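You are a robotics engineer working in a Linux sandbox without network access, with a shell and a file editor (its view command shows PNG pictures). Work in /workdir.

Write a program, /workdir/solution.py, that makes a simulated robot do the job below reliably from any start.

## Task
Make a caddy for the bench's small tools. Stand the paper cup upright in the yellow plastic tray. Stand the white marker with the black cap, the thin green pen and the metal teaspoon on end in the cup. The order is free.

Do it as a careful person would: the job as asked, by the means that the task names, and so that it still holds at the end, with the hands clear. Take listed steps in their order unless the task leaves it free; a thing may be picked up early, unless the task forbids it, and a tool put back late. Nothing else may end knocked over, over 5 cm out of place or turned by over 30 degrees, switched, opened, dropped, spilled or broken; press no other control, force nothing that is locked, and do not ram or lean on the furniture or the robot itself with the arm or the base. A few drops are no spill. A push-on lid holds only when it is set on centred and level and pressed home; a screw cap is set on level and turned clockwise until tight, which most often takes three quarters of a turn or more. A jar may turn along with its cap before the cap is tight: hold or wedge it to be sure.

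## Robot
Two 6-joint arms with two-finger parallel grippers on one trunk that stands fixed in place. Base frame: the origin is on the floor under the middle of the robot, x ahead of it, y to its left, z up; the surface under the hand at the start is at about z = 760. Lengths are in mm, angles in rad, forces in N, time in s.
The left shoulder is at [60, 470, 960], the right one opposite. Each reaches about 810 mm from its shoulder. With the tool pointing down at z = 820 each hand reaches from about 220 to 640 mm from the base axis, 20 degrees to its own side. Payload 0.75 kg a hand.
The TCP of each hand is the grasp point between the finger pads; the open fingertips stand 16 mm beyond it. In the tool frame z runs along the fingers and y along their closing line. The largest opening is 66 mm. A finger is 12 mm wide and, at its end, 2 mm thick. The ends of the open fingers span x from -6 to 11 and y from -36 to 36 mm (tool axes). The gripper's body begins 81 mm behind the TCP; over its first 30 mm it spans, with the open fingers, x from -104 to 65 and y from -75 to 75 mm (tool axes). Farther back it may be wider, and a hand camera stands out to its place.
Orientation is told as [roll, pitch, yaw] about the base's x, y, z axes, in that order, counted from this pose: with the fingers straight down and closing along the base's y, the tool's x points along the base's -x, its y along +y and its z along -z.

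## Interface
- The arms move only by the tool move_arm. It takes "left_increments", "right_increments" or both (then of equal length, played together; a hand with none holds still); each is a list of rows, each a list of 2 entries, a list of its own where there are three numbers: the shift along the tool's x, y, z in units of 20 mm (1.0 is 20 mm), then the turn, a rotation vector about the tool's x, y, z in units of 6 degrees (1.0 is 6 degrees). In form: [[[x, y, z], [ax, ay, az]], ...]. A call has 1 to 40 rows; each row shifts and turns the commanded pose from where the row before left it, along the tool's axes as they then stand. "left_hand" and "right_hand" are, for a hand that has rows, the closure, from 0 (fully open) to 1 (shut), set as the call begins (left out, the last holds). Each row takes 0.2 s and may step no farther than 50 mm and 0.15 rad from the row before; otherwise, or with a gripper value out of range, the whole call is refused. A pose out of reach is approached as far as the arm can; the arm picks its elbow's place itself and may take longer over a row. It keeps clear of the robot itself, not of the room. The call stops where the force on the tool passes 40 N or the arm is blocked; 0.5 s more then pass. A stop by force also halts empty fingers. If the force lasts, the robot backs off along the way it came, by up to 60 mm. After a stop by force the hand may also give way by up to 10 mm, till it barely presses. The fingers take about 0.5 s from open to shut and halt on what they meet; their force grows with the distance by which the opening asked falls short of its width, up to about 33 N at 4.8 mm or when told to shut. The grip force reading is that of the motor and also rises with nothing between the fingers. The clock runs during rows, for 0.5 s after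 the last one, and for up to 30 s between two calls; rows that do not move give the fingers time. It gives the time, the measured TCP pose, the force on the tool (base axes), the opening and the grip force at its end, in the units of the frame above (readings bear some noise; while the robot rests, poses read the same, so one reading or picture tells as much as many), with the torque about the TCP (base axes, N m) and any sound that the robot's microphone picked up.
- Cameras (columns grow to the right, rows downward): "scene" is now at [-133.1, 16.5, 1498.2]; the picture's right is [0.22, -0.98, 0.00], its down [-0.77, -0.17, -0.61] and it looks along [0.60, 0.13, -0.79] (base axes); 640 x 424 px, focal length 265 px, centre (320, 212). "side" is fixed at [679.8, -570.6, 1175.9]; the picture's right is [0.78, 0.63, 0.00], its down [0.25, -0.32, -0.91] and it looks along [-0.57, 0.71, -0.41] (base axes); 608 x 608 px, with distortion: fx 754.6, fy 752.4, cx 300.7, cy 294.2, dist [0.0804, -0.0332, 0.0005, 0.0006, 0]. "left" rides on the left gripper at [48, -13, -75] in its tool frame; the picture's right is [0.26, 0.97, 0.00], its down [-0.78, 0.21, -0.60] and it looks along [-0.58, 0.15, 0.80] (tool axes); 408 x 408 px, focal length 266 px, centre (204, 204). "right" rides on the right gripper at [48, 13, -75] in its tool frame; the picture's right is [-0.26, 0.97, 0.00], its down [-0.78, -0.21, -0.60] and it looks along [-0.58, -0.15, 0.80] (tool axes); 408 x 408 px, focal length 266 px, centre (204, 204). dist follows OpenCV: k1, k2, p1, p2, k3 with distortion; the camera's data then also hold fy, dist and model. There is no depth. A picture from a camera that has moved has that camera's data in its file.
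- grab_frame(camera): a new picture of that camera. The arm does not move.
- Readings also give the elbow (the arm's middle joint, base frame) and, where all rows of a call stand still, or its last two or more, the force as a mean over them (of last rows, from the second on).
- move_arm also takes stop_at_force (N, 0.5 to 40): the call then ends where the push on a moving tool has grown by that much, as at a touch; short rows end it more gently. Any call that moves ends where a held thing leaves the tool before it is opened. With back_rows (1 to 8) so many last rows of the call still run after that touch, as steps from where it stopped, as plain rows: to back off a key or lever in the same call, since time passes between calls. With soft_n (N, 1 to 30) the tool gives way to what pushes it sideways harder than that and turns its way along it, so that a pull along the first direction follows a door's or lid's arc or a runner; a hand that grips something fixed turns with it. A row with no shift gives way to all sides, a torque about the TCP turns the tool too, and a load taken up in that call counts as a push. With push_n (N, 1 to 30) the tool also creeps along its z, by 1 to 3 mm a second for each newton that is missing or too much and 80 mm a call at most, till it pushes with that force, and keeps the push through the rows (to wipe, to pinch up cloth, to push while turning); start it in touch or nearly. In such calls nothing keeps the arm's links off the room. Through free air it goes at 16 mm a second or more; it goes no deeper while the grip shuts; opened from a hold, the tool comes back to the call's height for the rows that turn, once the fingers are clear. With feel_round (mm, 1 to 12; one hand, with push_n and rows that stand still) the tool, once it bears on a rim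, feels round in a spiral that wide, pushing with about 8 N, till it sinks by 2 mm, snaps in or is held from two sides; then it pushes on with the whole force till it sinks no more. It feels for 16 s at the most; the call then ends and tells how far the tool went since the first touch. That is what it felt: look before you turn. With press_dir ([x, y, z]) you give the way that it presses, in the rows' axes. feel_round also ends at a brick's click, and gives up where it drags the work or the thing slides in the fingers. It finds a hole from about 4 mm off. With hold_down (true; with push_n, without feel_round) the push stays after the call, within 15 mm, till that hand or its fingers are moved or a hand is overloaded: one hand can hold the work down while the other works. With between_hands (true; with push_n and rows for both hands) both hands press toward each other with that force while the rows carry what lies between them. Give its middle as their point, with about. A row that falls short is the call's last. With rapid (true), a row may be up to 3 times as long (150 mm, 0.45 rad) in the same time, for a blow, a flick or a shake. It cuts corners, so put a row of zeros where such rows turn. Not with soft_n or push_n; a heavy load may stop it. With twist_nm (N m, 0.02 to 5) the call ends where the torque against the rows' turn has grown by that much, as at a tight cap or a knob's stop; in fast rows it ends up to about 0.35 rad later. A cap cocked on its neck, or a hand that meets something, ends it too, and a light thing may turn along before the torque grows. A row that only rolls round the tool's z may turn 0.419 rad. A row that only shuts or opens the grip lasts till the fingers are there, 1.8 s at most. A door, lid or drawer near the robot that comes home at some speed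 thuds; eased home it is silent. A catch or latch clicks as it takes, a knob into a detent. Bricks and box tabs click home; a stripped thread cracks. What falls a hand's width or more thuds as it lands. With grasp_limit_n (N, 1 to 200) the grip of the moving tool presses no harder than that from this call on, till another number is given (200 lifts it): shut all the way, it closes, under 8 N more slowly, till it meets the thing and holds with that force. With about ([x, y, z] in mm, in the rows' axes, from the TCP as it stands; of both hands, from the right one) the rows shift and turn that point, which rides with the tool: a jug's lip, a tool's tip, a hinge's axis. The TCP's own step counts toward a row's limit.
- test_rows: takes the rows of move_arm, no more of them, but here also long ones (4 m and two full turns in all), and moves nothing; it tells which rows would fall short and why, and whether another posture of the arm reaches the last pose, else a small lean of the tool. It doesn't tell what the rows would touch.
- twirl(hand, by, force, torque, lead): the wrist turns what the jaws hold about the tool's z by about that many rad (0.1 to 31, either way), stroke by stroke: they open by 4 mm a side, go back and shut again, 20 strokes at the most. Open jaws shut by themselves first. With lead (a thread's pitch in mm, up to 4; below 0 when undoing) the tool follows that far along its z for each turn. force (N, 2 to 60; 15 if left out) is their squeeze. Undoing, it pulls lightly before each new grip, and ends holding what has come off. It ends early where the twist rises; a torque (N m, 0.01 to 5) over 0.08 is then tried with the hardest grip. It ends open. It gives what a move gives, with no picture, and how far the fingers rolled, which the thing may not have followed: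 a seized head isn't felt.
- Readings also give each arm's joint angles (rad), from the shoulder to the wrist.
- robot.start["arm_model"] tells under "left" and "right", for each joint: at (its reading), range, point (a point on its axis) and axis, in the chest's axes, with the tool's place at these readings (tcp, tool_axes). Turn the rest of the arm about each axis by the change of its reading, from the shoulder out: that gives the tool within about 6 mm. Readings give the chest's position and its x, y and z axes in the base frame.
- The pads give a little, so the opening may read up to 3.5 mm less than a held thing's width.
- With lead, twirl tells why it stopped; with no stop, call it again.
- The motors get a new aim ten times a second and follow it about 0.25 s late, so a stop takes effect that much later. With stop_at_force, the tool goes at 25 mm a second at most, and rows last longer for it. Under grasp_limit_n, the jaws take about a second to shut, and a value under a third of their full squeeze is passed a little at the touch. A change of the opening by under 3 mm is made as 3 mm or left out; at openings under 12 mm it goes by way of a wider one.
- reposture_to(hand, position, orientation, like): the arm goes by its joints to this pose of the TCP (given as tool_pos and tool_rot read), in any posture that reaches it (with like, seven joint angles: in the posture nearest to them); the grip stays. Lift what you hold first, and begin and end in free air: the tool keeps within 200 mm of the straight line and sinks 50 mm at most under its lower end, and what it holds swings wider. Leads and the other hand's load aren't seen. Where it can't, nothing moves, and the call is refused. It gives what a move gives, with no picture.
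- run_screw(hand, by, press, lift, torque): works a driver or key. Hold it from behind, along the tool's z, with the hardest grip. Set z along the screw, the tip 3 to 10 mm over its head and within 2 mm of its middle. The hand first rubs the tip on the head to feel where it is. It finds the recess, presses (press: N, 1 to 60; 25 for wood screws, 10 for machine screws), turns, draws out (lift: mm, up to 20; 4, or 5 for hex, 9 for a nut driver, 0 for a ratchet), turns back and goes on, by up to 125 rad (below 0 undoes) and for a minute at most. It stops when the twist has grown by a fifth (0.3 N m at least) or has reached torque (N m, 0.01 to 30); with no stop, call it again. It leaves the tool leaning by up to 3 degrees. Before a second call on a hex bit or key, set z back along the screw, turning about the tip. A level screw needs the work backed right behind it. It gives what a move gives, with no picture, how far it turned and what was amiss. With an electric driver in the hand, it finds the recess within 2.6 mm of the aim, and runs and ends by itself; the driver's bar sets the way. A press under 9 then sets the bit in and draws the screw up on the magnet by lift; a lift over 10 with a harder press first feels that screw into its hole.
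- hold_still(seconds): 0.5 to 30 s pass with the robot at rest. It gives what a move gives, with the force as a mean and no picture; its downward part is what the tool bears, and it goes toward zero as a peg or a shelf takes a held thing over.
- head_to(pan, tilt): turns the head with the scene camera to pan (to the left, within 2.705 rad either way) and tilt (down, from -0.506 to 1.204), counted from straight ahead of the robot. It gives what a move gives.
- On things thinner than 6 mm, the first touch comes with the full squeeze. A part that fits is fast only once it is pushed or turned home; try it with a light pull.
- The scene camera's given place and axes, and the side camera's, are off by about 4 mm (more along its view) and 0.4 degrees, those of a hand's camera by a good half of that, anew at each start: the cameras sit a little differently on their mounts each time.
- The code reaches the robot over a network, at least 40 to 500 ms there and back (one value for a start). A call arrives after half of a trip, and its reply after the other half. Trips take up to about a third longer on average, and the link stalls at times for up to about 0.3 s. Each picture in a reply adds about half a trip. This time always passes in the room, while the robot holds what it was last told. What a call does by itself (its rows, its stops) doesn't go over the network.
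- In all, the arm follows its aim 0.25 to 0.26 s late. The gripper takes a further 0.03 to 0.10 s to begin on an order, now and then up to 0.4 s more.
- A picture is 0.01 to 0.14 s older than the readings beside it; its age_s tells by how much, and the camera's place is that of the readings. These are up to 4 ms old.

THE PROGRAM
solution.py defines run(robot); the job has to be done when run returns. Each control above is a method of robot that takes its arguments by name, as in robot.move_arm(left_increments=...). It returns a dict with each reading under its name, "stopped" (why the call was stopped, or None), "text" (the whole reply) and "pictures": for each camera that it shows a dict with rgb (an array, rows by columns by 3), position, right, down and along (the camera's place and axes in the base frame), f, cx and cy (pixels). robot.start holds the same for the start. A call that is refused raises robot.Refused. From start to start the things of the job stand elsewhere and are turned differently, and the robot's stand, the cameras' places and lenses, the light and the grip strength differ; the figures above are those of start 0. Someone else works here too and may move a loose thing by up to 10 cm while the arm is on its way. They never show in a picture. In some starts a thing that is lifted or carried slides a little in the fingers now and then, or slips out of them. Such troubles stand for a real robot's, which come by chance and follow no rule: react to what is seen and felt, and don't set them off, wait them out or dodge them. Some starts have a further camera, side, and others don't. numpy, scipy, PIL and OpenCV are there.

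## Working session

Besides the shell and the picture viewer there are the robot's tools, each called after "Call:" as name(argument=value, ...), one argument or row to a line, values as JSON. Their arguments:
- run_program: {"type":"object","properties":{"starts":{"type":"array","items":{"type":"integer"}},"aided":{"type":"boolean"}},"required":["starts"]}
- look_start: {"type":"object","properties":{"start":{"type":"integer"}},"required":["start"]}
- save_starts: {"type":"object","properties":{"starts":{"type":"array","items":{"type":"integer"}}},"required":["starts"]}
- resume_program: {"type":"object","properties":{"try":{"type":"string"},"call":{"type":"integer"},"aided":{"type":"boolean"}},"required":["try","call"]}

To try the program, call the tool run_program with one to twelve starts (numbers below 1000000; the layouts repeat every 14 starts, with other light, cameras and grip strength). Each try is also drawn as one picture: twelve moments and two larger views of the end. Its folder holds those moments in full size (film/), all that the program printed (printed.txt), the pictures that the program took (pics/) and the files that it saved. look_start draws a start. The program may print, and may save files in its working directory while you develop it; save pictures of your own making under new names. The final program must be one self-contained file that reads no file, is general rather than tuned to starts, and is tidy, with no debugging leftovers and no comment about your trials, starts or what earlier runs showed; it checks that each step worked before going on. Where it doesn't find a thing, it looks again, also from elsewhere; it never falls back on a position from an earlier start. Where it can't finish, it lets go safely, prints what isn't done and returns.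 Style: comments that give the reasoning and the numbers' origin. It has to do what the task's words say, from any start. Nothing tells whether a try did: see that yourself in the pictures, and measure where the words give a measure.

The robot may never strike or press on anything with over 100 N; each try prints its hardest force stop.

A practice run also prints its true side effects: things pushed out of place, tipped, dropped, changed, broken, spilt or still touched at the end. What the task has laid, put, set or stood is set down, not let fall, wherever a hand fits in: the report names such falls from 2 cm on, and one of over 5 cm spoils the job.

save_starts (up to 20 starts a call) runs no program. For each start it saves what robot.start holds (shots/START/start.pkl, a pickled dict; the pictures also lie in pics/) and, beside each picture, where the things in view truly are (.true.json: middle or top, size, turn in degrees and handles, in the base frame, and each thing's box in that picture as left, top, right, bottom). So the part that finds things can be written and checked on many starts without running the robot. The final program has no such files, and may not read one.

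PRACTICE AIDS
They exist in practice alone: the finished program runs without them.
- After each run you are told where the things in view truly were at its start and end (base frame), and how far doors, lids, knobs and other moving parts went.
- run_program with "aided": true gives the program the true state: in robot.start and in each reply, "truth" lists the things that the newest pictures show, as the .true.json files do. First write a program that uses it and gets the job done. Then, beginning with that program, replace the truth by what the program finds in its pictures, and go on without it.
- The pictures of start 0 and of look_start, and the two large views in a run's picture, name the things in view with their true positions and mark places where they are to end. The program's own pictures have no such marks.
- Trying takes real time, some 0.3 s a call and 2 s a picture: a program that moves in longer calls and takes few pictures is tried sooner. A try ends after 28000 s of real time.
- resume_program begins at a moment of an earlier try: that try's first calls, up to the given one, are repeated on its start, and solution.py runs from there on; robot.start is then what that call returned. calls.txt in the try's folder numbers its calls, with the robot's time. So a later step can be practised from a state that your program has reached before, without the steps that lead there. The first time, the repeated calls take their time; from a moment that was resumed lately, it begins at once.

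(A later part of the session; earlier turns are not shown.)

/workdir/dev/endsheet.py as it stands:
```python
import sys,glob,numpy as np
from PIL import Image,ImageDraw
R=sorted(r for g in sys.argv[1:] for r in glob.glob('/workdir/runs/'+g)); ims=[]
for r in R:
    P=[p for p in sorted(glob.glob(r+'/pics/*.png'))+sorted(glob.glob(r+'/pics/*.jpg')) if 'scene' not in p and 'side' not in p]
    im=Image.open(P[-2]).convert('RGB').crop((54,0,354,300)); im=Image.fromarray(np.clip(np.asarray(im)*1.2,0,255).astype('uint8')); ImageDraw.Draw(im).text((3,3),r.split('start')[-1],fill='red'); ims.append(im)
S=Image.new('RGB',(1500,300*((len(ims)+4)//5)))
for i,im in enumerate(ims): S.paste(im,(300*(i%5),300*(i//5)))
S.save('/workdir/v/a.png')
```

```bash
cd /workdir; md5sum solution.py; wc -l solution.py; ls
```

```text
a6f6453c67f23bc7ab824e867ec1bccc  solution.py
1917 solution.py
__pycache__
dev
pics
runs
shots
solution.py
src
start0
v
```

Call:
run_program(
  starts=[28007,28008,28009,28010,28011,28012,28013],
)

```text
start 28007: the program ran to its end; ended at 449 s after 215 calls; force stops 0; side effects: none; picture: runs/036_start28007/film.png
truly, at the start (base frame, mm): paper cup middle [351.0, 117.0, 816.0], turned 97.0 degrees; tester tray top [380.0, 250.0, 764.0], turned -90.0 degrees; marker pen middle [319.0, 468.0, 769.0], turned -4.0 degrees; paper cup top [351.0, 117.0, 765.0], turned 97.0 degrees; pen middle [353.0, 521.0, 765.0], turned 6.0 degrees; teaspoon middle [245.0, 82.0, 767.0], turned -115.0 degrees; sponge middle [520.0, 80.0, 776.0]; tray for opened packs middle [380.0, 250.0, 777.0], turned -90.0 degrees; microfibre cloth middle [529.0, -149.0, 773.0], its own corners [[539.0, -80.0, 763.0], [608.0, -176.0, 774.0], [535.0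, -263.0, 778.0], [415.0, -102.0, 763.0]], 56% lying open; tasting dish middle [520.0, 200.0, 775.0], turned -90.0 degrees; tasting dish middle [520.0, 300.0, 775.0], turned -90.0 degrees; stock card middle [520.0, 490.0, 760.0], turned -87.0 degrees; ink pad middle [650.0, 420.0, 768.0], turned -90.0 degrees; rubber stamp middle [650.0, 555.0, 799.0], turned -90.0 degrees
truly, at the end (base frame, mm): paper cup middle [379.0, 254.0, 820.0], turned 176.0 degrees; tester tray top [380.0, 250.0, 764.0], turned -90.0 degrees; marker pen middle [379.0, 248.0, 834.0], turned -94.0 degrees; paper cup top [379.0, 254.0, 769.0], turned 176.0 degrees; pen middle [360.0, 242.0, 835.0], turned -108.0 degrees; teaspoon middle [379.0, 233.0, 835.0], turned 103.0 degrees
truly, parts that move: relish carton front flap turns from 0 (shut) to 150 (open) degrees: -0 at the start, -0 to -0 on the way, -0 at the end; clear key slides from 0 (shut) to 3 (open) mm: -0 at the start, -0 to -0 on the way, -0 at the end; print key slides from 0 (shut) to 3 (open) mm: -0 at the start, -0 to -0 on the way, -0 at the end; label printer hood turns from 0 (shut) to 100 (open) degrees: -0 at the start, -0 to -0 on the way, -0 at the end; right stock cupboard door turns from 0 (shut) to 108 (open) degrees: 0 at the start, 0 to 0 on the way, 0 at the end; left stock cupboard door turns from 0 (shut) to 108 (open) degrees: 0 at the start, 0 to 0 on the way, 0 at the end; check scale tare button slides from 0 (shut) to 2 (open) mm: -0 at the start, -0 to -0 on the way, -0 at the end
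the teaspoon has been moved
stopped in row 8 (left hand): the held thing left the tool

start 28008: the program ran to its end; ended at 395 s after 178 calls; force stops 0; side effects: none; picture: runs/036_start28008/film.png
truly, at the start (base frame, mm): paper cup middle [445.0, 16.0, 816.0], turned -92.0 degrees; tester tray top [415.0, 204.0, 764.0], turned 116.0 degrees; marker pen middle [455.0, 382.0, 769.0], turned -158.0 degrees; paper cup top [445.0, 16.0, 765.0], turned -92.0 degrees; pen middle [414.0, 316.0, 765.0], turned -177.0 degrees; teaspoon middle [310.0, 46.0, 767.0], turned 8.0 degrees; stock card middle [570.0, 440.0, 760.0], turned -87.0 degrees; sponge middle [570.0, 30.0, 776.0]; tray for opened packs middle [415.0, 204.0, 777.0], turned 116.0 degrees; tasting dish middle [570.0, 250.0, 775.0], turned -90.0 degrees; microfibre cloth middle [579.0, -199.0, 773.0], its own corners [[589.0, -130.0, 763.0], [658.0, -226.0, 774.0], [585.0, -313.0, 778.0], [465.0, -152.0, 763.0]], 56% lying open; tasting dish middle [570.0, 150.0, 775.0], turned -90.0 degrees; ink pad middle [700.0, 370.0, 768.0], turned -90.0 degrees; rubber stamp middle [700.0, 505.0, 799.0], turned -90.0 degrees
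truly, at the end (base frame, mm): paper cup middle [415.0, 195.0, 820.0], turned 6.0 degrees; tester tray top [415.0, 204.0, 764.0], turned 116.0 degrees; marker pen middle [418.0, 185.0, 832.0], turned 79.0 degrees; paper cup top [415.0, 195.0, 769.0], turned 6.0 degrees; pen middle [384.0, 191.0, 839.0], turned -149.0 degrees; teaspoon middle [404.0, 176.0, 835.0], turned 57.0 degrees
truly, parts that move: relish carton front flap turns from 0 (shut) to 150 (open) degrees: -0 at the start, -0 to -0 on the way, -0 at the end; clear key slides from 0 (shut) to 3 (open) mm: -0 at the start, -0 to -0 on the way, -0 at the end; right stock cupboard door turns from 0 (shut) to 108 (open) degrees: 0 at the start, 0 to 0 on the way, 0 at the end; power switch slides from 0 (shut) to 10 (open) mm: 10 at the start, 10 to 10 on the way, 10 at the end; print key slides from 0 (shut) to 3 (open) mm: -0 at the start, -0 to -0 on the way, -0 at the end; left stock cupboard door turns from 0 (shut) to 108 (open) degrees: 0 at the start, 0 to 0 on the way, 0 at the end
the teaspoon has been moved

start 28009: the program ran to its end; ended at 411 s after 185 calls; force stops 0; side effects: none; picture: runs/036_start28009/film.png
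truly, at the start (base frame, mm): paper cup middle [425.0, -35.0, 816.0], turned 15.0 degrees; tester tray top [394.0, 223.0, 764.0], turned -110.0 degrees; marker pen middle [396.0, 412.0, 769.0], turned 3.0 degrees; paper cup top [425.0, -35.0, 765.0], turned 15.0 degrees; pen middle [334.0, 479.0, 765.0], turned 18.0 degrees; teaspoon middle [290.0, -1.0, 767.0], turned 116.0 degrees; tray for opened packs middle [394.0, 223.0, 777.0], turned -110.0 degrees; stock card middle [570.0, 440.0, 760.0], turned -87.0 degrees; tasting dish middle [570.0, 250.0, 775.0], turned -90.0 degrees; ink pad middle [700.0, 370.0, 768.0], turned -90.0 degrees; rubber stamp middle [700.0, 505.0, 799.0], turned -90.0 degrees; tasting dish middle [570.0, 150.0, 775.0], turned -90.0 degrees
truly, at the end (base frame, mm): paper cup middle [392.0, 225.0, 820.0], turned 129.0 degrees; tester tray top [394.0, 223.0, 764.0], turned -110.0 degrees; marker pen middle [403.0, 213.0, 834.0], turned -88.0 degrees; paper cup top [392.0, 225.0, 769.0], turned 129.0 degrees; pen middle [395.0, 255.0, 839.0], turned 49.0 degrees; teaspoon middle [382.0, 201.0, 834.0], turned 57.0 degrees
truly, parts that move: clear key slides from 0 (shut) to 3 (open) mm: -0 at the start, -0 to -0 on the way, -0 at the end; print key slides from 0 (shut) to 3 (open) mm: -0 at the start, -0 to -0 on the way, -0 at the end; relish carton front flap turns from 0 (shut) to 150 (open) degrees: -0 at the start, -0 to -0 on the way, -0 at the end; right stock cupboard door turns from 0 (shut) to 108 (open) degrees: 0 at the start, 0 to 0 on the way, 0 at the end; left stock cupboard door turns from 0 (shut) to 108 (open) degrees: 0 at the start, 0 to 0 on the way, 0 at the end; check scale tare button slides from 0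 (shut) to 2 (open) mm: -0 at the start, -0 to -0 on the way, -0 at the end

start 28010: the program ran to its end; ended at 307 s after 155 calls; force stops 0; side effects: none; picture: runs/036_start28010/film.png
truly, at the start (base frame, mm): paper cup middle [665.0, 493.0, 816.0], turned -125.0 degrees; tester tray top [587.0, 587.0, 764.0], turned -45.0 degrees; marker pen middle [529.0, 759.0, 769.0], turned -135.0 degrees; paper cup top [665.0, 493.0, 765.0], turned -125.0 degrees; pen middle [460.0, 627.0, 765.0], turned 85.0 degrees; teaspoon middle [675.0, 295.0, 767.0], turned -42.0 degrees; tray for opened packs middle [587.0, 587.0, 777.0], turned -45.0 degrees
truly, at the end (base frame, mm): paper cup middle [589.0, 584.0, 820.0], turned -149.0 degrees; tester tray top [587.0, 587.0, 764.0], turned -45.0 degrees; marker pen middle [599.0, 567.0, 835.0], turned -26.0 degrees; paper cup top [589.0, 584.0, 769.0], turned -149.0 degrees; pen middle [582.0, 570.0, 832.0], turned -89.0 degrees; teaspoon middle [598.0, 597.0, 832.0], turned -78.0 degrees
truly, parts that move: relish carton front flap turns from 0 (shut) to 150 (open) degrees: -0 at the start, -0 to -0 on the way, -0 at the end; right stock cupboard door turns from 0 (shut) to 108 (open) degrees: 0 at the start, 0 to 0 on the way, 0 at the end; check scale tare button slides from 0 (shut) to 2 (open) mm: -0 at the start, -0 to -0 on the way, -0 at the end; clear key slides from 0 (shut) to 3 (open) mm: -0 at the start, -0 to -0 on the way, -0 at the end; power switch slides from 0 (shut) to 10 (open) mm: 10 at the start, 10 to 10 on the way, 10 at the end; left stock cupboard door turns from 0 (shut) to 108 (open) degrees: 0 at the start, 0 to 0 on the way, 0 at the end

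start 28011: the program ran to its end; ended at 404 s after 167 calls; force stops 0; side effects: none; picture: runs/036_start28011/film.png
truly, at the start (base frame, mm): paper cup middle [386.0, 60.0, 816.0], turned -98.0 degrees; tester tray top [375.0, 213.0, 764.0], turned -179.0 degrees; marker pen middle [422.0, 395.0, 769.0], turned -96.0 degrees; paper cup top [386.0, 60.0, 765.0], turned -98.0 degrees; pen middle [361.0, 504.0, 765.0], turned 95.0 degrees; teaspoon middle [287.0, -32.0, 767.0], turned -83.0 degrees; tray for opened packs middle [375.0, 213.0, 777.0], turned -179.0 degrees; sponge middle [520.0, 80.0, 776.0]; tasting dish middle [520.0, 200.0, 775.0], turned -90.0 degrees; microfibre cloth middle [529.0, -149.0, 773.0], its own corners [[539.0, -80.0, 763.0], [608.0, -176.0, 774.0], [535.0, -263.0, 778.0], [415.0, -102.0, 763.0]], 56% lying open; tasting dish middle [520.0, 300.0, 775.0], turned -90.0 degrees; stock card middle [520.0, 490.0, 760.0], turned -87.0 degrees; ink pad middle [650.0, 420.0, 768.0], turned -90.0 degrees
truly, at the end (base frame, mm): paper cup middle [376.0, 214.0, 820.0], turned -4.0 degrees; tester tray top [375.0, 213.0, 764.0], turned -179.0 degrees; marker pen middle [389.0, 203.0, 833.0], turned 180.0 degrees; paper cup top [376.0, 214.0, 769.0], turned -4.0 degrees; pen middle [354.0, 228.0, 838.0], turned -52.0 degrees; teaspoon middle [382.0, 233.0, 834.0], turned -130.0 degrees
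truly, parts that move: relish carton front flap turns from 0 (shut) to 150 (open) degrees: -0 at the start, -0 to -0 on the way, -0 at the end; spray bottle trigger turns from 0 (shut) to 20 (open) degrees: -0 at the start, -0 to -0 on the way, -0 at the end; right stock cupboard door turns from 0 (shut) to 108 (open) degrees: 0 at the start, 0 to 0 on the way, 0 at the end; check scale tare button slides from 0 (shut) to 2 (open) mm: -0 at the start, -0 to -0 on the way, -0 at the end; left stock cupboard door turns from 0 (shut) to 108 (open) degrees: 0 at the start, 0 to 0 on the way, 0 at the end

start 28012: the program ran to its end; ended at 669 s after 320 calls; force stops 0; side effects: none; picture: runs/036_start28012/film.png
truly, at the start (base frame, mm): paper cup middle [272.0, -92.0, 816.0], turned -89.0 degrees; tester tray top [329.0, 45.0, 764.0], turned -93.0 degrees; marker pen middle [428.0, 252.0, 769.0], turned -79.0 degrees; paper cup top [272.0, -92.0, 765.0], turned -89.0 degrees; pen middle [343.0, 191.0, 765.0], turned -97.0 degrees; teaspoon middle [325.0, -199.0, 767.0], turned 152.0 degrees; tray for opened packs middle [329.0, 45.0, 777.0], turned -93.0 degrees; sponge middle [520.0, -120.0, 776.0]; tasting dish middle [520.0, 100.0, 775.0], turned -90.0 degrees; tasting dish middle [520.0, 0.0, 775.0], turned -90.0 degrees; stock card middle [520.0, 290.0, 760.0], turned -87.0 degrees; microfibre cloth middle [529.0, -349.0, 773.0], its own corners [[539.0, -280.0, 763.0], [608.0, -376.0, 774.0], [535.0, -463.0, 778.0], [415.0, -302.0, 763.0]], 56% lying open; ink pad middle [650.0, 220.0, 768.0], turned -90.0 degrees
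truly, at the end (base frame, mm): paper cup middle [343.0, 69.0, 820.0], turned 32.0 degrees; tester tray top [331.0, 52.0, 764.0], turned -93.0 degrees; marker pen middle [341.0, 46.0, 836.0], turned 73.0 degrees; paper cup top [343.0, 69.0, 769.0], turned 32.0 degrees; pen middle [371.0, 72.0, 839.0], turned -158.0 degrees; teaspoon middle [333.0, 67.0, 830.0], turned 42.0 degrees; mint dip lid middle [537.0, 842.0, 858.0], turned -58.0 degrees; mint dip jar middle [537.0, 842.0, 814.0], turned -58.0 degrees
truly, parts that move: clear key slides from 0 (shut) to 3 (open) mm: -0 at the start, -0 to -0 on the way, -0 at the end; print key slides from 0 (shut) to 3 (open) mm: -0 at the start, -0 to -0 on the way, -0 at the end; label printer hood turns from 0 (shut) to 100 (open) degrees: -0 at the start, -0 to -0 on the way, -0 at the end; relish carton front flap turns from 0 (shut) to 150 (open) degrees: -0 at the start, -0 to -0 on the way, -0 at the end; power switch slides from 0 (shut) to 10 (open) mm: 10 at the start, 10 to 10 on the way, 10 at the end; check scale tare button slides from 0 (shut) to 2 (open) mm: -0 at the start, -0 to -0 on the way, -0 at the end; relish carton back flap turns from 0 (shut) to 150 (open) degrees: -0 at the start, -0 to -0 on the way, -0 at the end
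the teaspoon has been moved
stopped in row 8 (left hand): the held thing left the tool
stopped in row 5 (left hand): the held thing left the tool
the paper cup is not where it was expected
the marker cannot be found
Not done: the marker was not seen in its place.

start 28013: the program ran to its end; ended at 428 s after 191 calls; force stops 0; side effects: none; picture: runs/036_start28013/film.png
truly, at the start (base frame, mm): paper cup middle [441.0, -196.0, 816.0], turned 34.0 degrees; tester tray top [430.0, 0.0, 764.0], turned -90.0 degrees; marker pen middle [498.0, 182.0, 769.0], turned 90.0 degrees; paper cup top [441.0, -196.0, 765.0], turned 34.0 degrees; pen middle [312.0, 232.0, 765.0], turned 27.0 degrees; teaspoon middle [304.0, -67.0, 767.0], turned 81.0 degrees; tray for opened packs middle [430.0, 0.0, 777.0], turned -90.0 degrees; stock card middle [570.0, 240.0, 760.0], turned -87.0 degrees; tasting dish middle [570.0, 50.0, 775.0], turned -90.0 degrees; tasting dish middle [570.0, -50.0, 775.0], turned -90.0 degrees; ink pad middle [700.0, 170.0, 768.0], turned -90.0 degrees; sponge middle [570.0, -170.0, 776.0]; rubber stamp middle [700.0, 305.0, 799.0], turned -90.0 degrees
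truly, at the end (base frame, mm): paper cup middle [439.0, 3.0, 820.0], turned 46.0 degrees; tester tray top [430.0, 0.0, 764.0], turned -90.0 degrees; marker pen middle [433.0, -14.0, 834.0], turned -55.0 degrees; paper cup top [439.0, 3.0, 769.0], turned 46.0 degrees; pen middle [443.0, -5.0, 831.0], turned -56.0 degrees; teaspoon middle [443.0, 18.0, 832.0], turned -64.0 degrees
truly, parts that move: relish carton front flap turns from 0 (shut) to 150 (open) degrees: -0 at the start, -0 to -0 on the way, -0 at the end; clear key slides from 0 (shut) to 3 (open) mm: -0 at the start, -0 to -0 on the way, -0 at the end; check scale tare button slides from 0 (shut) to 2 (open) mm: -0 at the start, -0 to -0 on the way, -0 at the end; right stock cupboard door turns from 0 (shut) to 108 (open) degrees: 0 at the start, 0 to 0 on the way, 0 at the end; print key slides from 0 (shut) to 3 (open) mm: -0 at the start, -0 to -0 on the way, -0 at the end; left stock cupboard door turns from 0 (shut) to 108 (open) degrees: 0 at the start, 0 to 0 on the way, 0 at the end
the paper cup has been moved
```

```bash
cd /workdir; cat runs/036_start28012/printed.txt; ls runs/036_start28012 runs/036_start28012/pics | head -150; wc -l runs/036_start28012/calls.txt; python dev/endsheet.py '035_*' '036_*'; cat dev/picsheet.py
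```

```text
the teaspoon has been moved
stopped in row 8 (left hand): the held thing left the tool
stopped in row 5 (left hand): the held thing left the tool
the paper cup is not where it was expected
the marker cannot be found
Not done: the marker was not seen in its place.
runs/036_start28012:
calls.txt
film
film.png
pics
printed.txt
solution.py

runs/036_start28012/pics:
000_left.json
000_left.png
000_right.json
000_right.png
000_scene.json
000_scene.png
000_side.json
000_side.png
007_scene.json
007_scene.png
010_left.json
010_left.png
012_left.json
012_left.png
015_left.json
015_left.png
019_left.json
019_left.png
021_left.json
021_left.png
024_left.json
024_left.png
027_left.json
027_left.png
030_left.json
030_left.png
034_right.json
034_right.png
037_right.json
037_right.png
039_right.json
039_right.png
043_right.json
043_right.png
045_right.json
045_right.png
048_right.json
048_right.png
050_right.json
050_right.png
053_right.json
053_right.png
056_right.json
056_right.png
058_right.json
058_right.png
062_right.json
062_right.png
067_right.json
067_right.png
074_scene.json
074_scene.png
082_right.json
082_right.png
084_right.json
084_right.png
087_right.json
087_right.png
089_right.json
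089_right.png
093_right.json
093_right.png
097_right.json
097_right.png
099_right.json
099_right.png
103_right.json
103_right.png
105_right.json
105_right.png
115_scene.json
115_scene.png
121_scene.json
121_scene.png
129_right.json
129_right.png
132_right.json
132_right.png
135_right.json
135_right.png
139_left.json
139_left.png
141_left.json
141_left.png
145_left.json
145_left.png
147_left.json
147_left.png
151_left.json
151_left.png
154_left.json
154_left.png
168_scene.json
168_scene.png
171_left.json
171_left.png
173_left.json
173_left.png
175_left.json
175_left.png
178_left.json
178_left.png
181_left.json
181_left.png
184_left.json
184_left.png
196_scene.json
196_scene.png
200_scene.json
200_scene.png
203_left.json
203_left.png
205_left.json
205_left.png
207_left.json
207_left.png
209_left.json
209_left.png
213_left.json
213_left.png
219_left.json
219_left.png
229_scene.json
229_scene.png
233_scene.json
233_scene.png
240_left.json
240_left.png
244_left.json
244_left.png
246_left.json
246_left.png
249_scene.json
249_scene.png
251_left.json
251_left.png
253_left.json
253_left.png
255_left.json
255_left.png
257_left.json
320 runs/036_start28012/calls.txt
import sys,glob,numpy as np
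from PIL import Image,ImageDraw
r=glob.glob('/workdir/runs/'+sys.argv[1])[0]; lo,hi=int(sys.argv[2]),int(sys.argv[3]); ims=[]; W=int(sys.argv[4]) if len(sys.argv)>4 else 250
for p in sorted(glob.glob(r+'/pics/*.png')):
    n=p.split('/')[-1]
    if lo<=int(n[:3])<=hi:
        im=Image.open(p).convert('RGB').resize((W,W)); ImageDraw.Draw(im).text((3,3),n[:-4],fill='red'); ims.append(im)
C=1500//W; S=Image.new('RGB',(C*W,W*((len(ims)+C-1)//C)))
for i,im in enumerate(ims): S.paste(im,(W*(i%C),W*(i//C)))
S.save('/workdir/v/a.png')
```

View /workdir/runs/036_start28012/film.png

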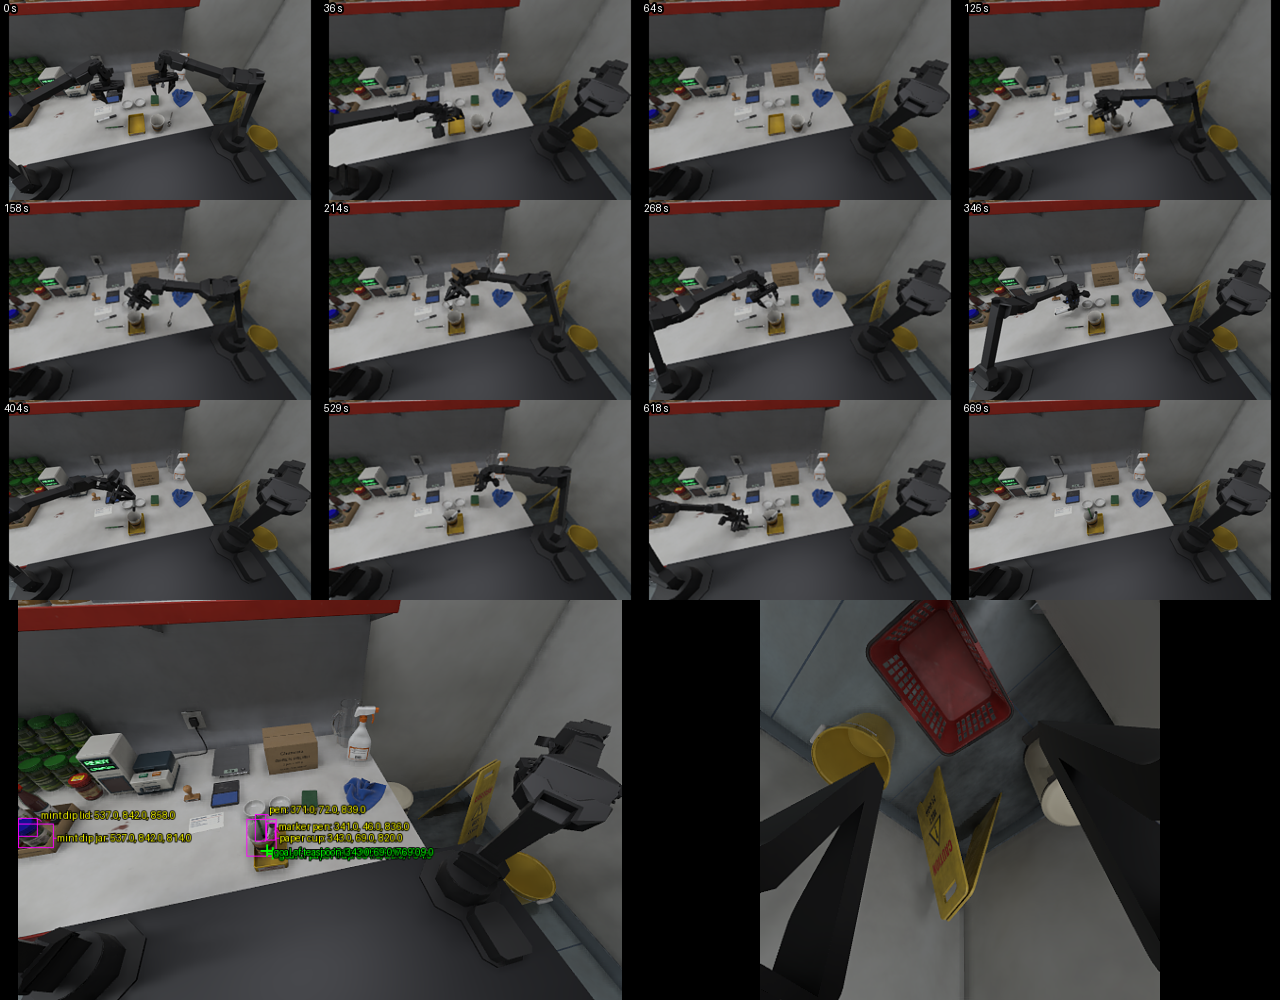

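```bash
cd /workdir; cp v/a.png v/end.png; python dev/picsheet.py '036_start28012' 196 290 250; sed -n 180,262p runs/036_start28012/calls.txt | cut -c1-220
```

```text
180 374.5 s move_arm
181 375.8 s move_arm
182 375.9 s grab_frame
183 377.7 s move_arm
184 378.7 s move_arm
185 379.7 s move_arm
186 380.6 s move_arm
187 381.6 s move_arm
188 381.7 s grab_frame
189 383.6 s move_arm
190 384.5 s move_arm
191 385.5 s move_arm
192 386.5 s move_arm
193 387.4 s move_arm
194 388.4 s move_arm
195 389.4 s move_arm
196 391.5 s move_arm
197 393.7 s move_arm
198 393.7 s grab_frame
199 402.0 s move_arm
200 403.0 s move_arm
201 403.9 s move_arm
202 404.0 s grab_frame
203 409.6 s move_arm
204 411.0 s move_arm
205 412.8 s move_arm
206 414.3 s move_arm
207 422.5 s move_arm
208 423.8 s move_arm
209 423.9 s grab_frame
210 432.6 s move_arm
211 436.7 s move_arm
212 436.8 s grab_frame
213 440.8 s move_arm
214 440.9 s grab_frame
215 442.0 s move_arm
216 448.2 s move_arm
217 448.2 s grab_frame
218 454.4 s move_arm
219 454.5 s grab_frame
220 456.0 s move_arm
221 456.1 s grab_frame
222 458.6 s move_arm
223 458.7 s grab_frame
224 460.6 s move_arm
225 460.6 s grab_frame
226 463.9 s move_arm
227 464.0 s grab_frame
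228 468.1 s move_arm
229 468.1 s grab_frame
230 473.1 s move_arm
231 473.1 s grab_frame
232 479.8 s move_arm
233 479.9 s grab_frame
234 481.4 s move_arm
235 481.4 s grab_frame
236 488.3 s move_arm
237 493.9 s move_arm
238 493.9 s grab_frame
239 500.0 s move_arm
240 504.8 s move_arm
241 504.8 s grab_frame
242 506.9 s move_arm
243 506.9 s grab_frame
244 509.8 s move_arm
245 509.8 s grab_frame
246 511.9 s move_arm
247 511.9 s grab_frame
248 513.1 s move_arm
249 513.2 s grab_frame
250 516.4 s move_arm
251 516.5 s grab_frame
252 523.2 s move_arm
253 529.4 s move_arm
254 529.6 s grab_frame
255 536.5 s move_arm
256 542.1 s move_arm
257 542.1 s grab_frame
258 548.2 s move_arm
259 552.6 s move_arm
260 552.6 s grab_frame
261 557.4 s move_arm
262 561.6 s move_arm
```

View /workdir/v/a.png

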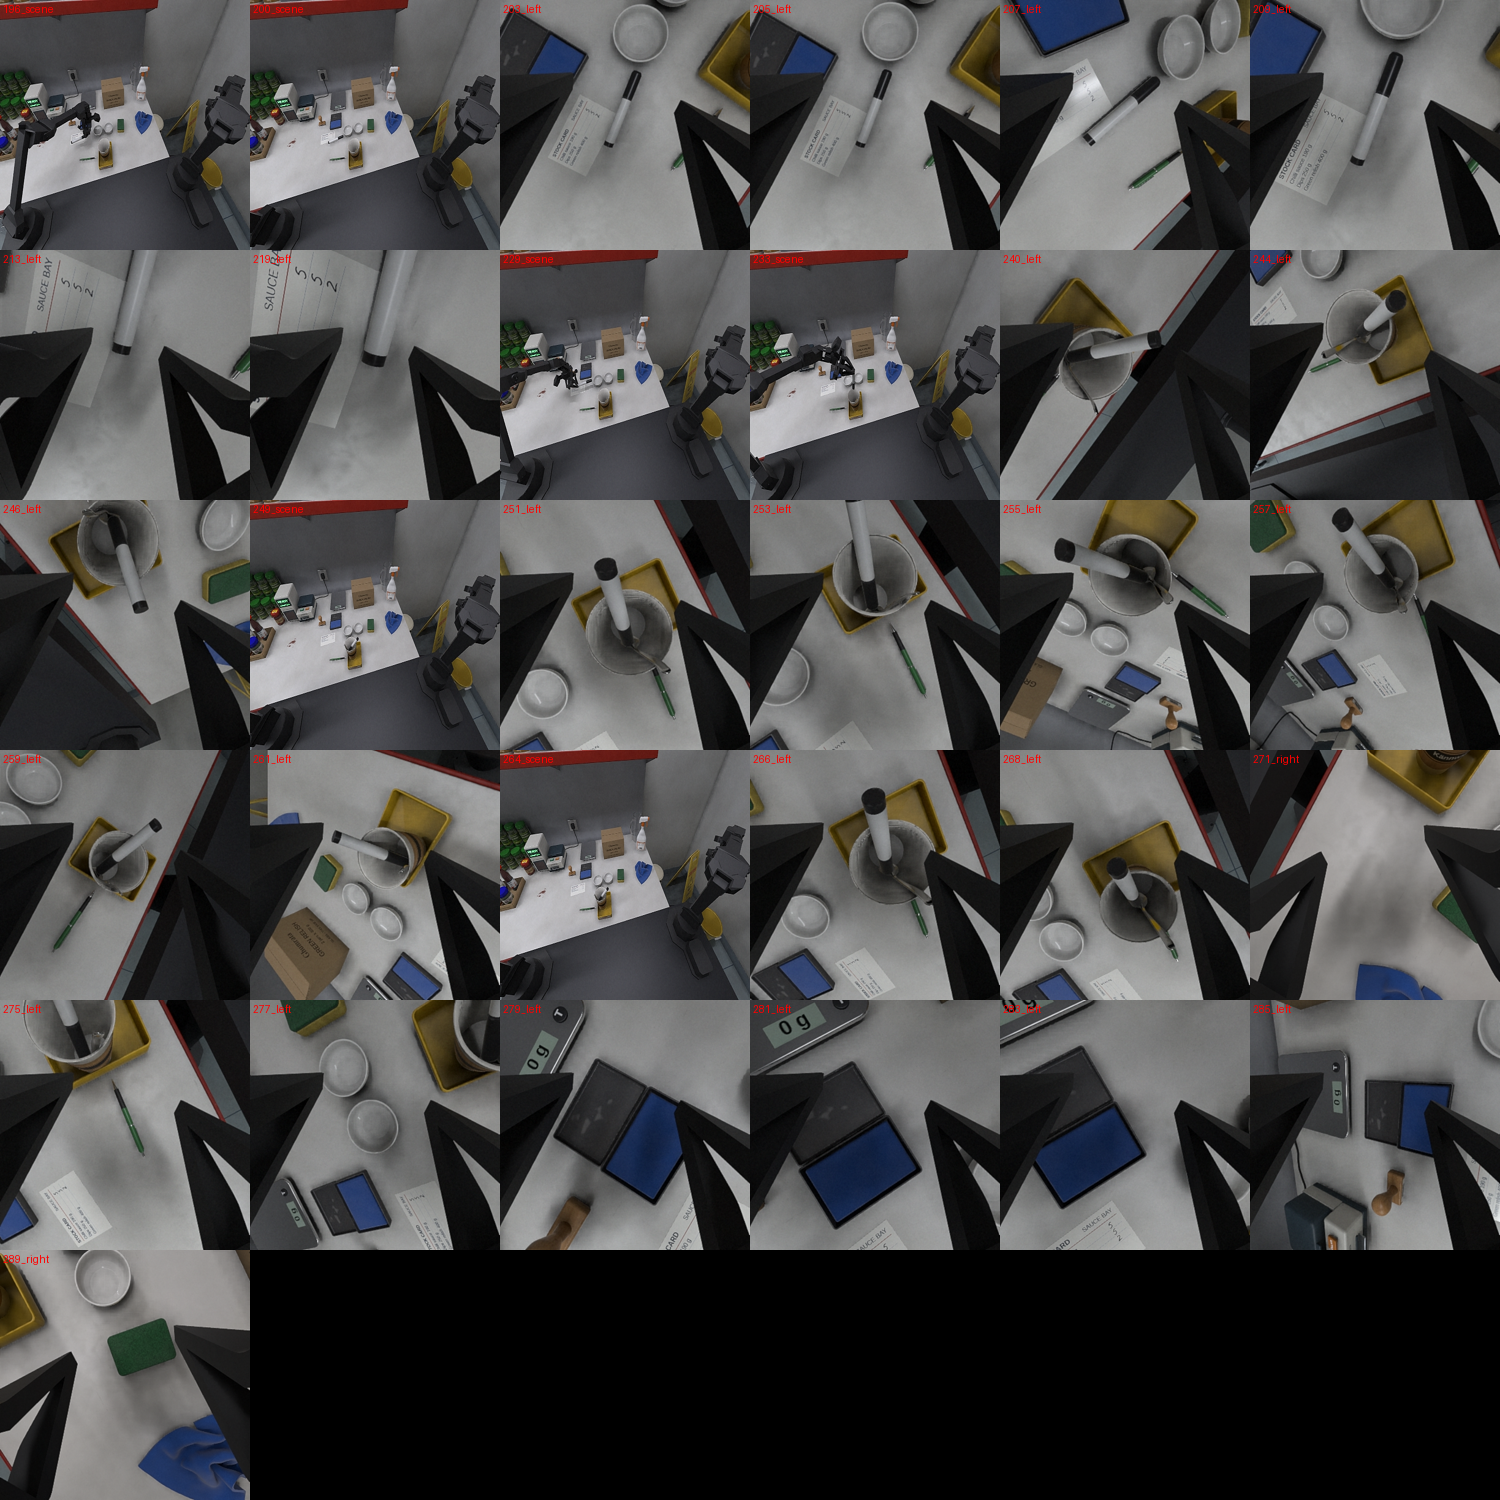

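View /workdir/v/end.png

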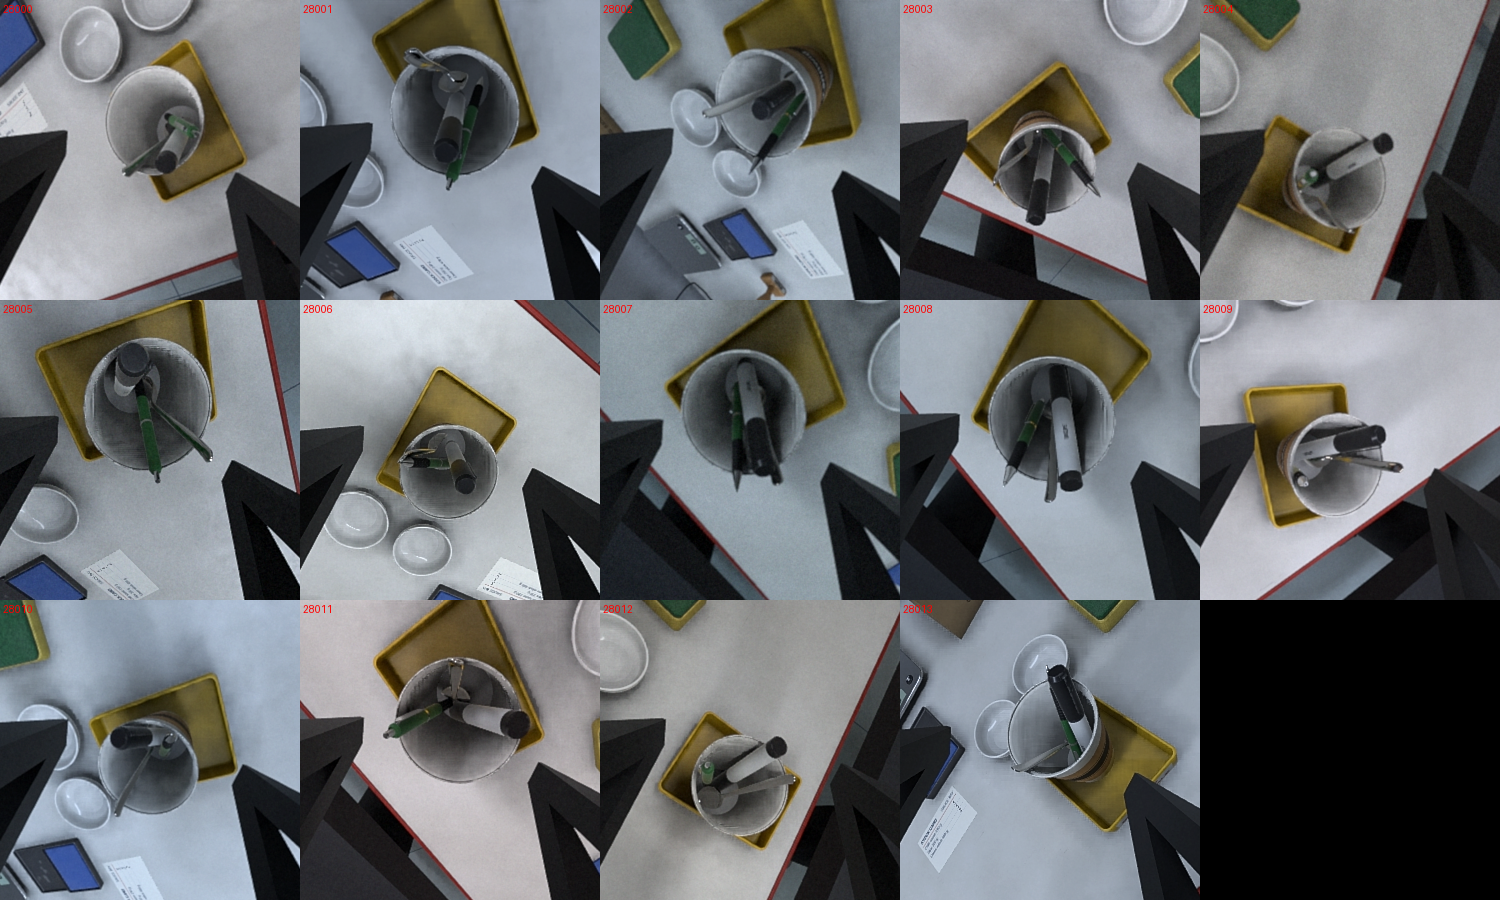

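```bash
cd /workdir; ls src dev; cat dev/mk.sh; grep -n "^def \|^class \|^    def " solution.py
```

```text
dev:
ba.py
ba2.py
built.py
cal_0123456789.pkl
cupsheet.py
endsheet.py
ev.py
exp1.py
exp2.py
exp3.py
fitoff.py
grip.py
harness.py
inhand.py
ins.py
ins2.py
kin0.py
lag.py
load.py
mk.sh
moves.py
old_sift_calib.py
picsheet.py
rp.py
rpu.py
scen_a.py
scen_b.py
scen_c.py
scen_d.py
scen_e.py
scen_f.py
sil.pkl
t_aim.py
t_cal.py
t_cal2.py
t_conf.py
t_crop.py
t_det.py
t_det2.py
t_det3.py
t_down.py
t_feat.py
t_fing.py
t_fing2.py
t_headchk.py
t_held.py
t_incup.py
t_incup2.py
t_m.py
t_m2.py
t_mc.py
t_mc2.py
t_mc3.py
t_mos.py
t_plan.py
t_show.py
t_slips.py
t_slots.py
t_syn.py
t_tray.py
touch.py
truecam.py
viz.py

src:
10_base.py
20_arm.py
30_view.py
50_things.py
55_calib.py
60_plan.py
70_job.py
#!/bin/sh
# mk.sh [final | SCENARIO]: build solution.py, with the recording harness unless "final"
cd /workdir; cat src/*.py > solution.py
if [ "$1" != final ]; then
  if [ -n "$1" ]; then sed -e "/#SCEN#/r dev/scen_$1.py" dev/harness.py >> solution.py; else cat dev/harness.py >> solution.py; fi
fi
python -m py_compile solution.py && python -m pyflakes solution.py 2>/dev/null; wc -l solution.py; awk 'length>100{print FILENAME":"FNR": "length}' src/*.py
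34:class Trouble(Exception):
38:class NotFound(Trouble):
42:def turn(axis, angle):
54:def spin(vector):
59:def spin_vector(matrix):
63:def norm(v):
67:def unit(v):
71:def heading(angle):
76:def bearing(v):
80:def apply(rot, v):
84:def inverse(rot):
88:def at_height(point, z):
92:def ramp(value, zero, one):
97:def axes_of(first, second):
103:def grid(*axes):
115:class Arm:
123:    def __init__(self, robot, side):
149:    def joint_places(self, q):
157:    def forward(self, q):
162:    def solve(self, pos, rot):
176:    def leeway(self, q):
189:    def read_joints(self):
196:    def joints(self):
200:    def pose(self):
204:    def opening(self):
208:    def upward_force(self):
211:    def camera_pose(self, q, mount=None):
218:    def lag(self, q, sense):
229:    def order(self, control, **options):
239:    def play(self, aims, **options):
260:    def follow(self, path, learn=True):
277:    def follow_route(self, route):
287:    def way_to_park(self):
299:    def settle(self, q, point=(0.0, 0.0, 0.0), within=1.5):
308:    def line(self, pos, rot, step=12.0, start=None):
316:    def slide(self, pos, rot=None, step=12.0, learn=True):
323:    def nudge(self, shift):
328:    def sweep(self, start, goal, step=35.0):
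335:    def resync(self):
343:    def grip(self, opening, force=None):
350:    def posture(self, swing, radius, z, rot):
355:    def parked(self):
361:def picture_pose(picture):
377:def finger_points(opening, side, step):
385:def body_balls(arm):
394:def arm_balls(arm, q):
410:class View:
413:    def __init__(self, picture, arms, owner=None):
431:    def update_pose(self):
434:    def project(self, points):
440:    def read(self, points, feature):
450:    def without(self, middles, radii):
458:    def outline(self, points):
466:    def robot_mask(self, arms):
496:    def feature_maps(self):
525:def level_grid(middle, half, step, z):
532:def pooled(views, places, feature, unseen):
552:class Kind:
560:    def __init__(self, name, stations, radii, height, least, parts, veto=np.zeros((0, 5))):
572:    def probe_points(self, view, middles, ways):
578:    def weights_for(self, views):
582:    def readings(self, views, middles, ways, unseen):
586:    def score(self, views, middles, ways):
590:    def part_score(self, views, middles, ways):
602:def fair_mean(parts, axis):
607:def probes(along, across, front, feature, sign):
611:def stripe(stations, half_widths, feature):
622:def contour(stations, half_widths):
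630:def ring(along, radius, feature, sign, degrees=np.arange(0, 360, 10)):
635:def frame(beyond, front, feature, sign):
649:def cup_radius(along):
654:def sleeve(alongs, sign):
684:class Thing:
687:    def __init__(self, kind, middle, way, score=0.0):
690:    def at(self, along):
693:    def radius(self, along):
696:    def moved(self, pos, rot):
699:    def seen_from(self, pos, rot):
703:    def balls(self):
707:    def marks(self):
716:    def along_and_off(self, points):
720:    def distance(self, points):
733:    def shows(self, points, eye):
741:def foot_of(load):
752:def climb(score, start, spread, rounds=9):
762:def scan(kind, views, middle, half, count):
775:    def laid_flat(feature, height):
794:def find_resting(kind, views, middle, half, count=4):
796:    def pose(x):
807:def refit(thing, views, spread=4.0):
809:    def pose(x):
817:def find_propped(flat, views):
828:    def score(x):
836:def change_map(view, before, point):
853:def standing_out(view, change, axes, half, aside=0.0):
863:def find_held(load, pos, rot, view, befores):
876:    def score(x):
891:def find_in_cup(rod, cup, views, befores):
901:    def pose(x):
907:    def score(x, outline=0.4):
945:def sightings(views, things, search):
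962:def calibrate(arms, head, views, things):
968:    def misses(x):
1005:class World:
1008:    def __init__(self, arms):
1014:    def roof(self, points):
1022:    def gap(self, points, radii=0.0, skip=()):
1028:    def hand_gap(self, arm, q, opening, skip=()):
1037:    def load_gap(self, load, pos, rot):
1045:    def route(self, arm, goal, load=None):
1072:def beyond(points, corners):
1078:def base_gap(arm, points, radii=0.0):
1085:def finger_places(pos, rot, opening):
1090:def travel(q, start):
1095:def strain(arm, q):
1103:def tightness(gap, least, enough):
1108:def cheapest(cost, count):
1117:def finger_window(arm):
1125:def vantages(world, arm, points, distances, tilts, skip=()):
1152:def free_vantage(world, arm, q, cost):
1167:class Plan:
1170:    def __init__(self, cost, arm, q, opening, way_in):
1175:def cup_settings(world, arm, q, load):
1196:def cup_plans(world, arm):
1219:def tray_spots(world):
1237:def cup_slots(world, kind):
1265:def hidden(arm, q, points, eye):
1273:def rod_setting(world, arm, q, load, slots):
1301:def rod_laying(world, arm, q, load, views, taker):
1327:def clutter(views, points, unseen):
1333:def rod_grasps(world, arm, rod, views, ends, insets):
1366:def rod_plans(world, arm, rod, views, slots):
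1392:def landmarks(thing):
1403:class Job:
1404:    def __init__(self, robot):
1424:    def view(self, arm=None):
1433:    def park(self):
1438:    def go(self, arm, q):
1446:    def look_from(self, arm, q):
1452:    def look(self, arm, points, distances=(190, 230, 280), tilts=(0, 10, 20, 32), near=None,
1468:    def get_bearings(self):
1485:    def overview(self):
1499:    def take_stock(self, views):
1511:    def best_fit(self, kind, views, middle, half):
1521:    def survey(self, arm):
1544:    def note(self, thing):
1552:    def lose(self, kind):
1557:    def locate(self, kind, arm, guess, near=None):
1588:    def search(self, kind):
1610:    def find(self, *kinds):
1615:    def confirm(self, kind, view):
1626:    def confirm_tray(self, view):
1635:    def confirm_cup(self, view):
1645:    def cup_in_tray(self):
1650:    def inspect_cup(self, arm):
1660:    def judge_cup(self, views):
1674:    def inspect_rod(self):
1695:    def plan(self, kind, arms):
1711:    def reach_for(self, kind):
1734:    def dropped(self):
1738:    def check_grip(self):
1742:    def let_go(self, arm, opening):
1753:    def put_down(self, q):
1763:    def back_off(self):
1777:    def move_cup(self):
1803:    def touch_bench(self, arm, pos, rot):
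1821:    def pick_rod(self, kind):
1838:    def aim_rod(self, arm):
1857:    def relay(self, arm):
1863:    def stand_rod(self, kind):
1877:    def recover(self):
1885:    def work(self):
1907:def run(robot):
```

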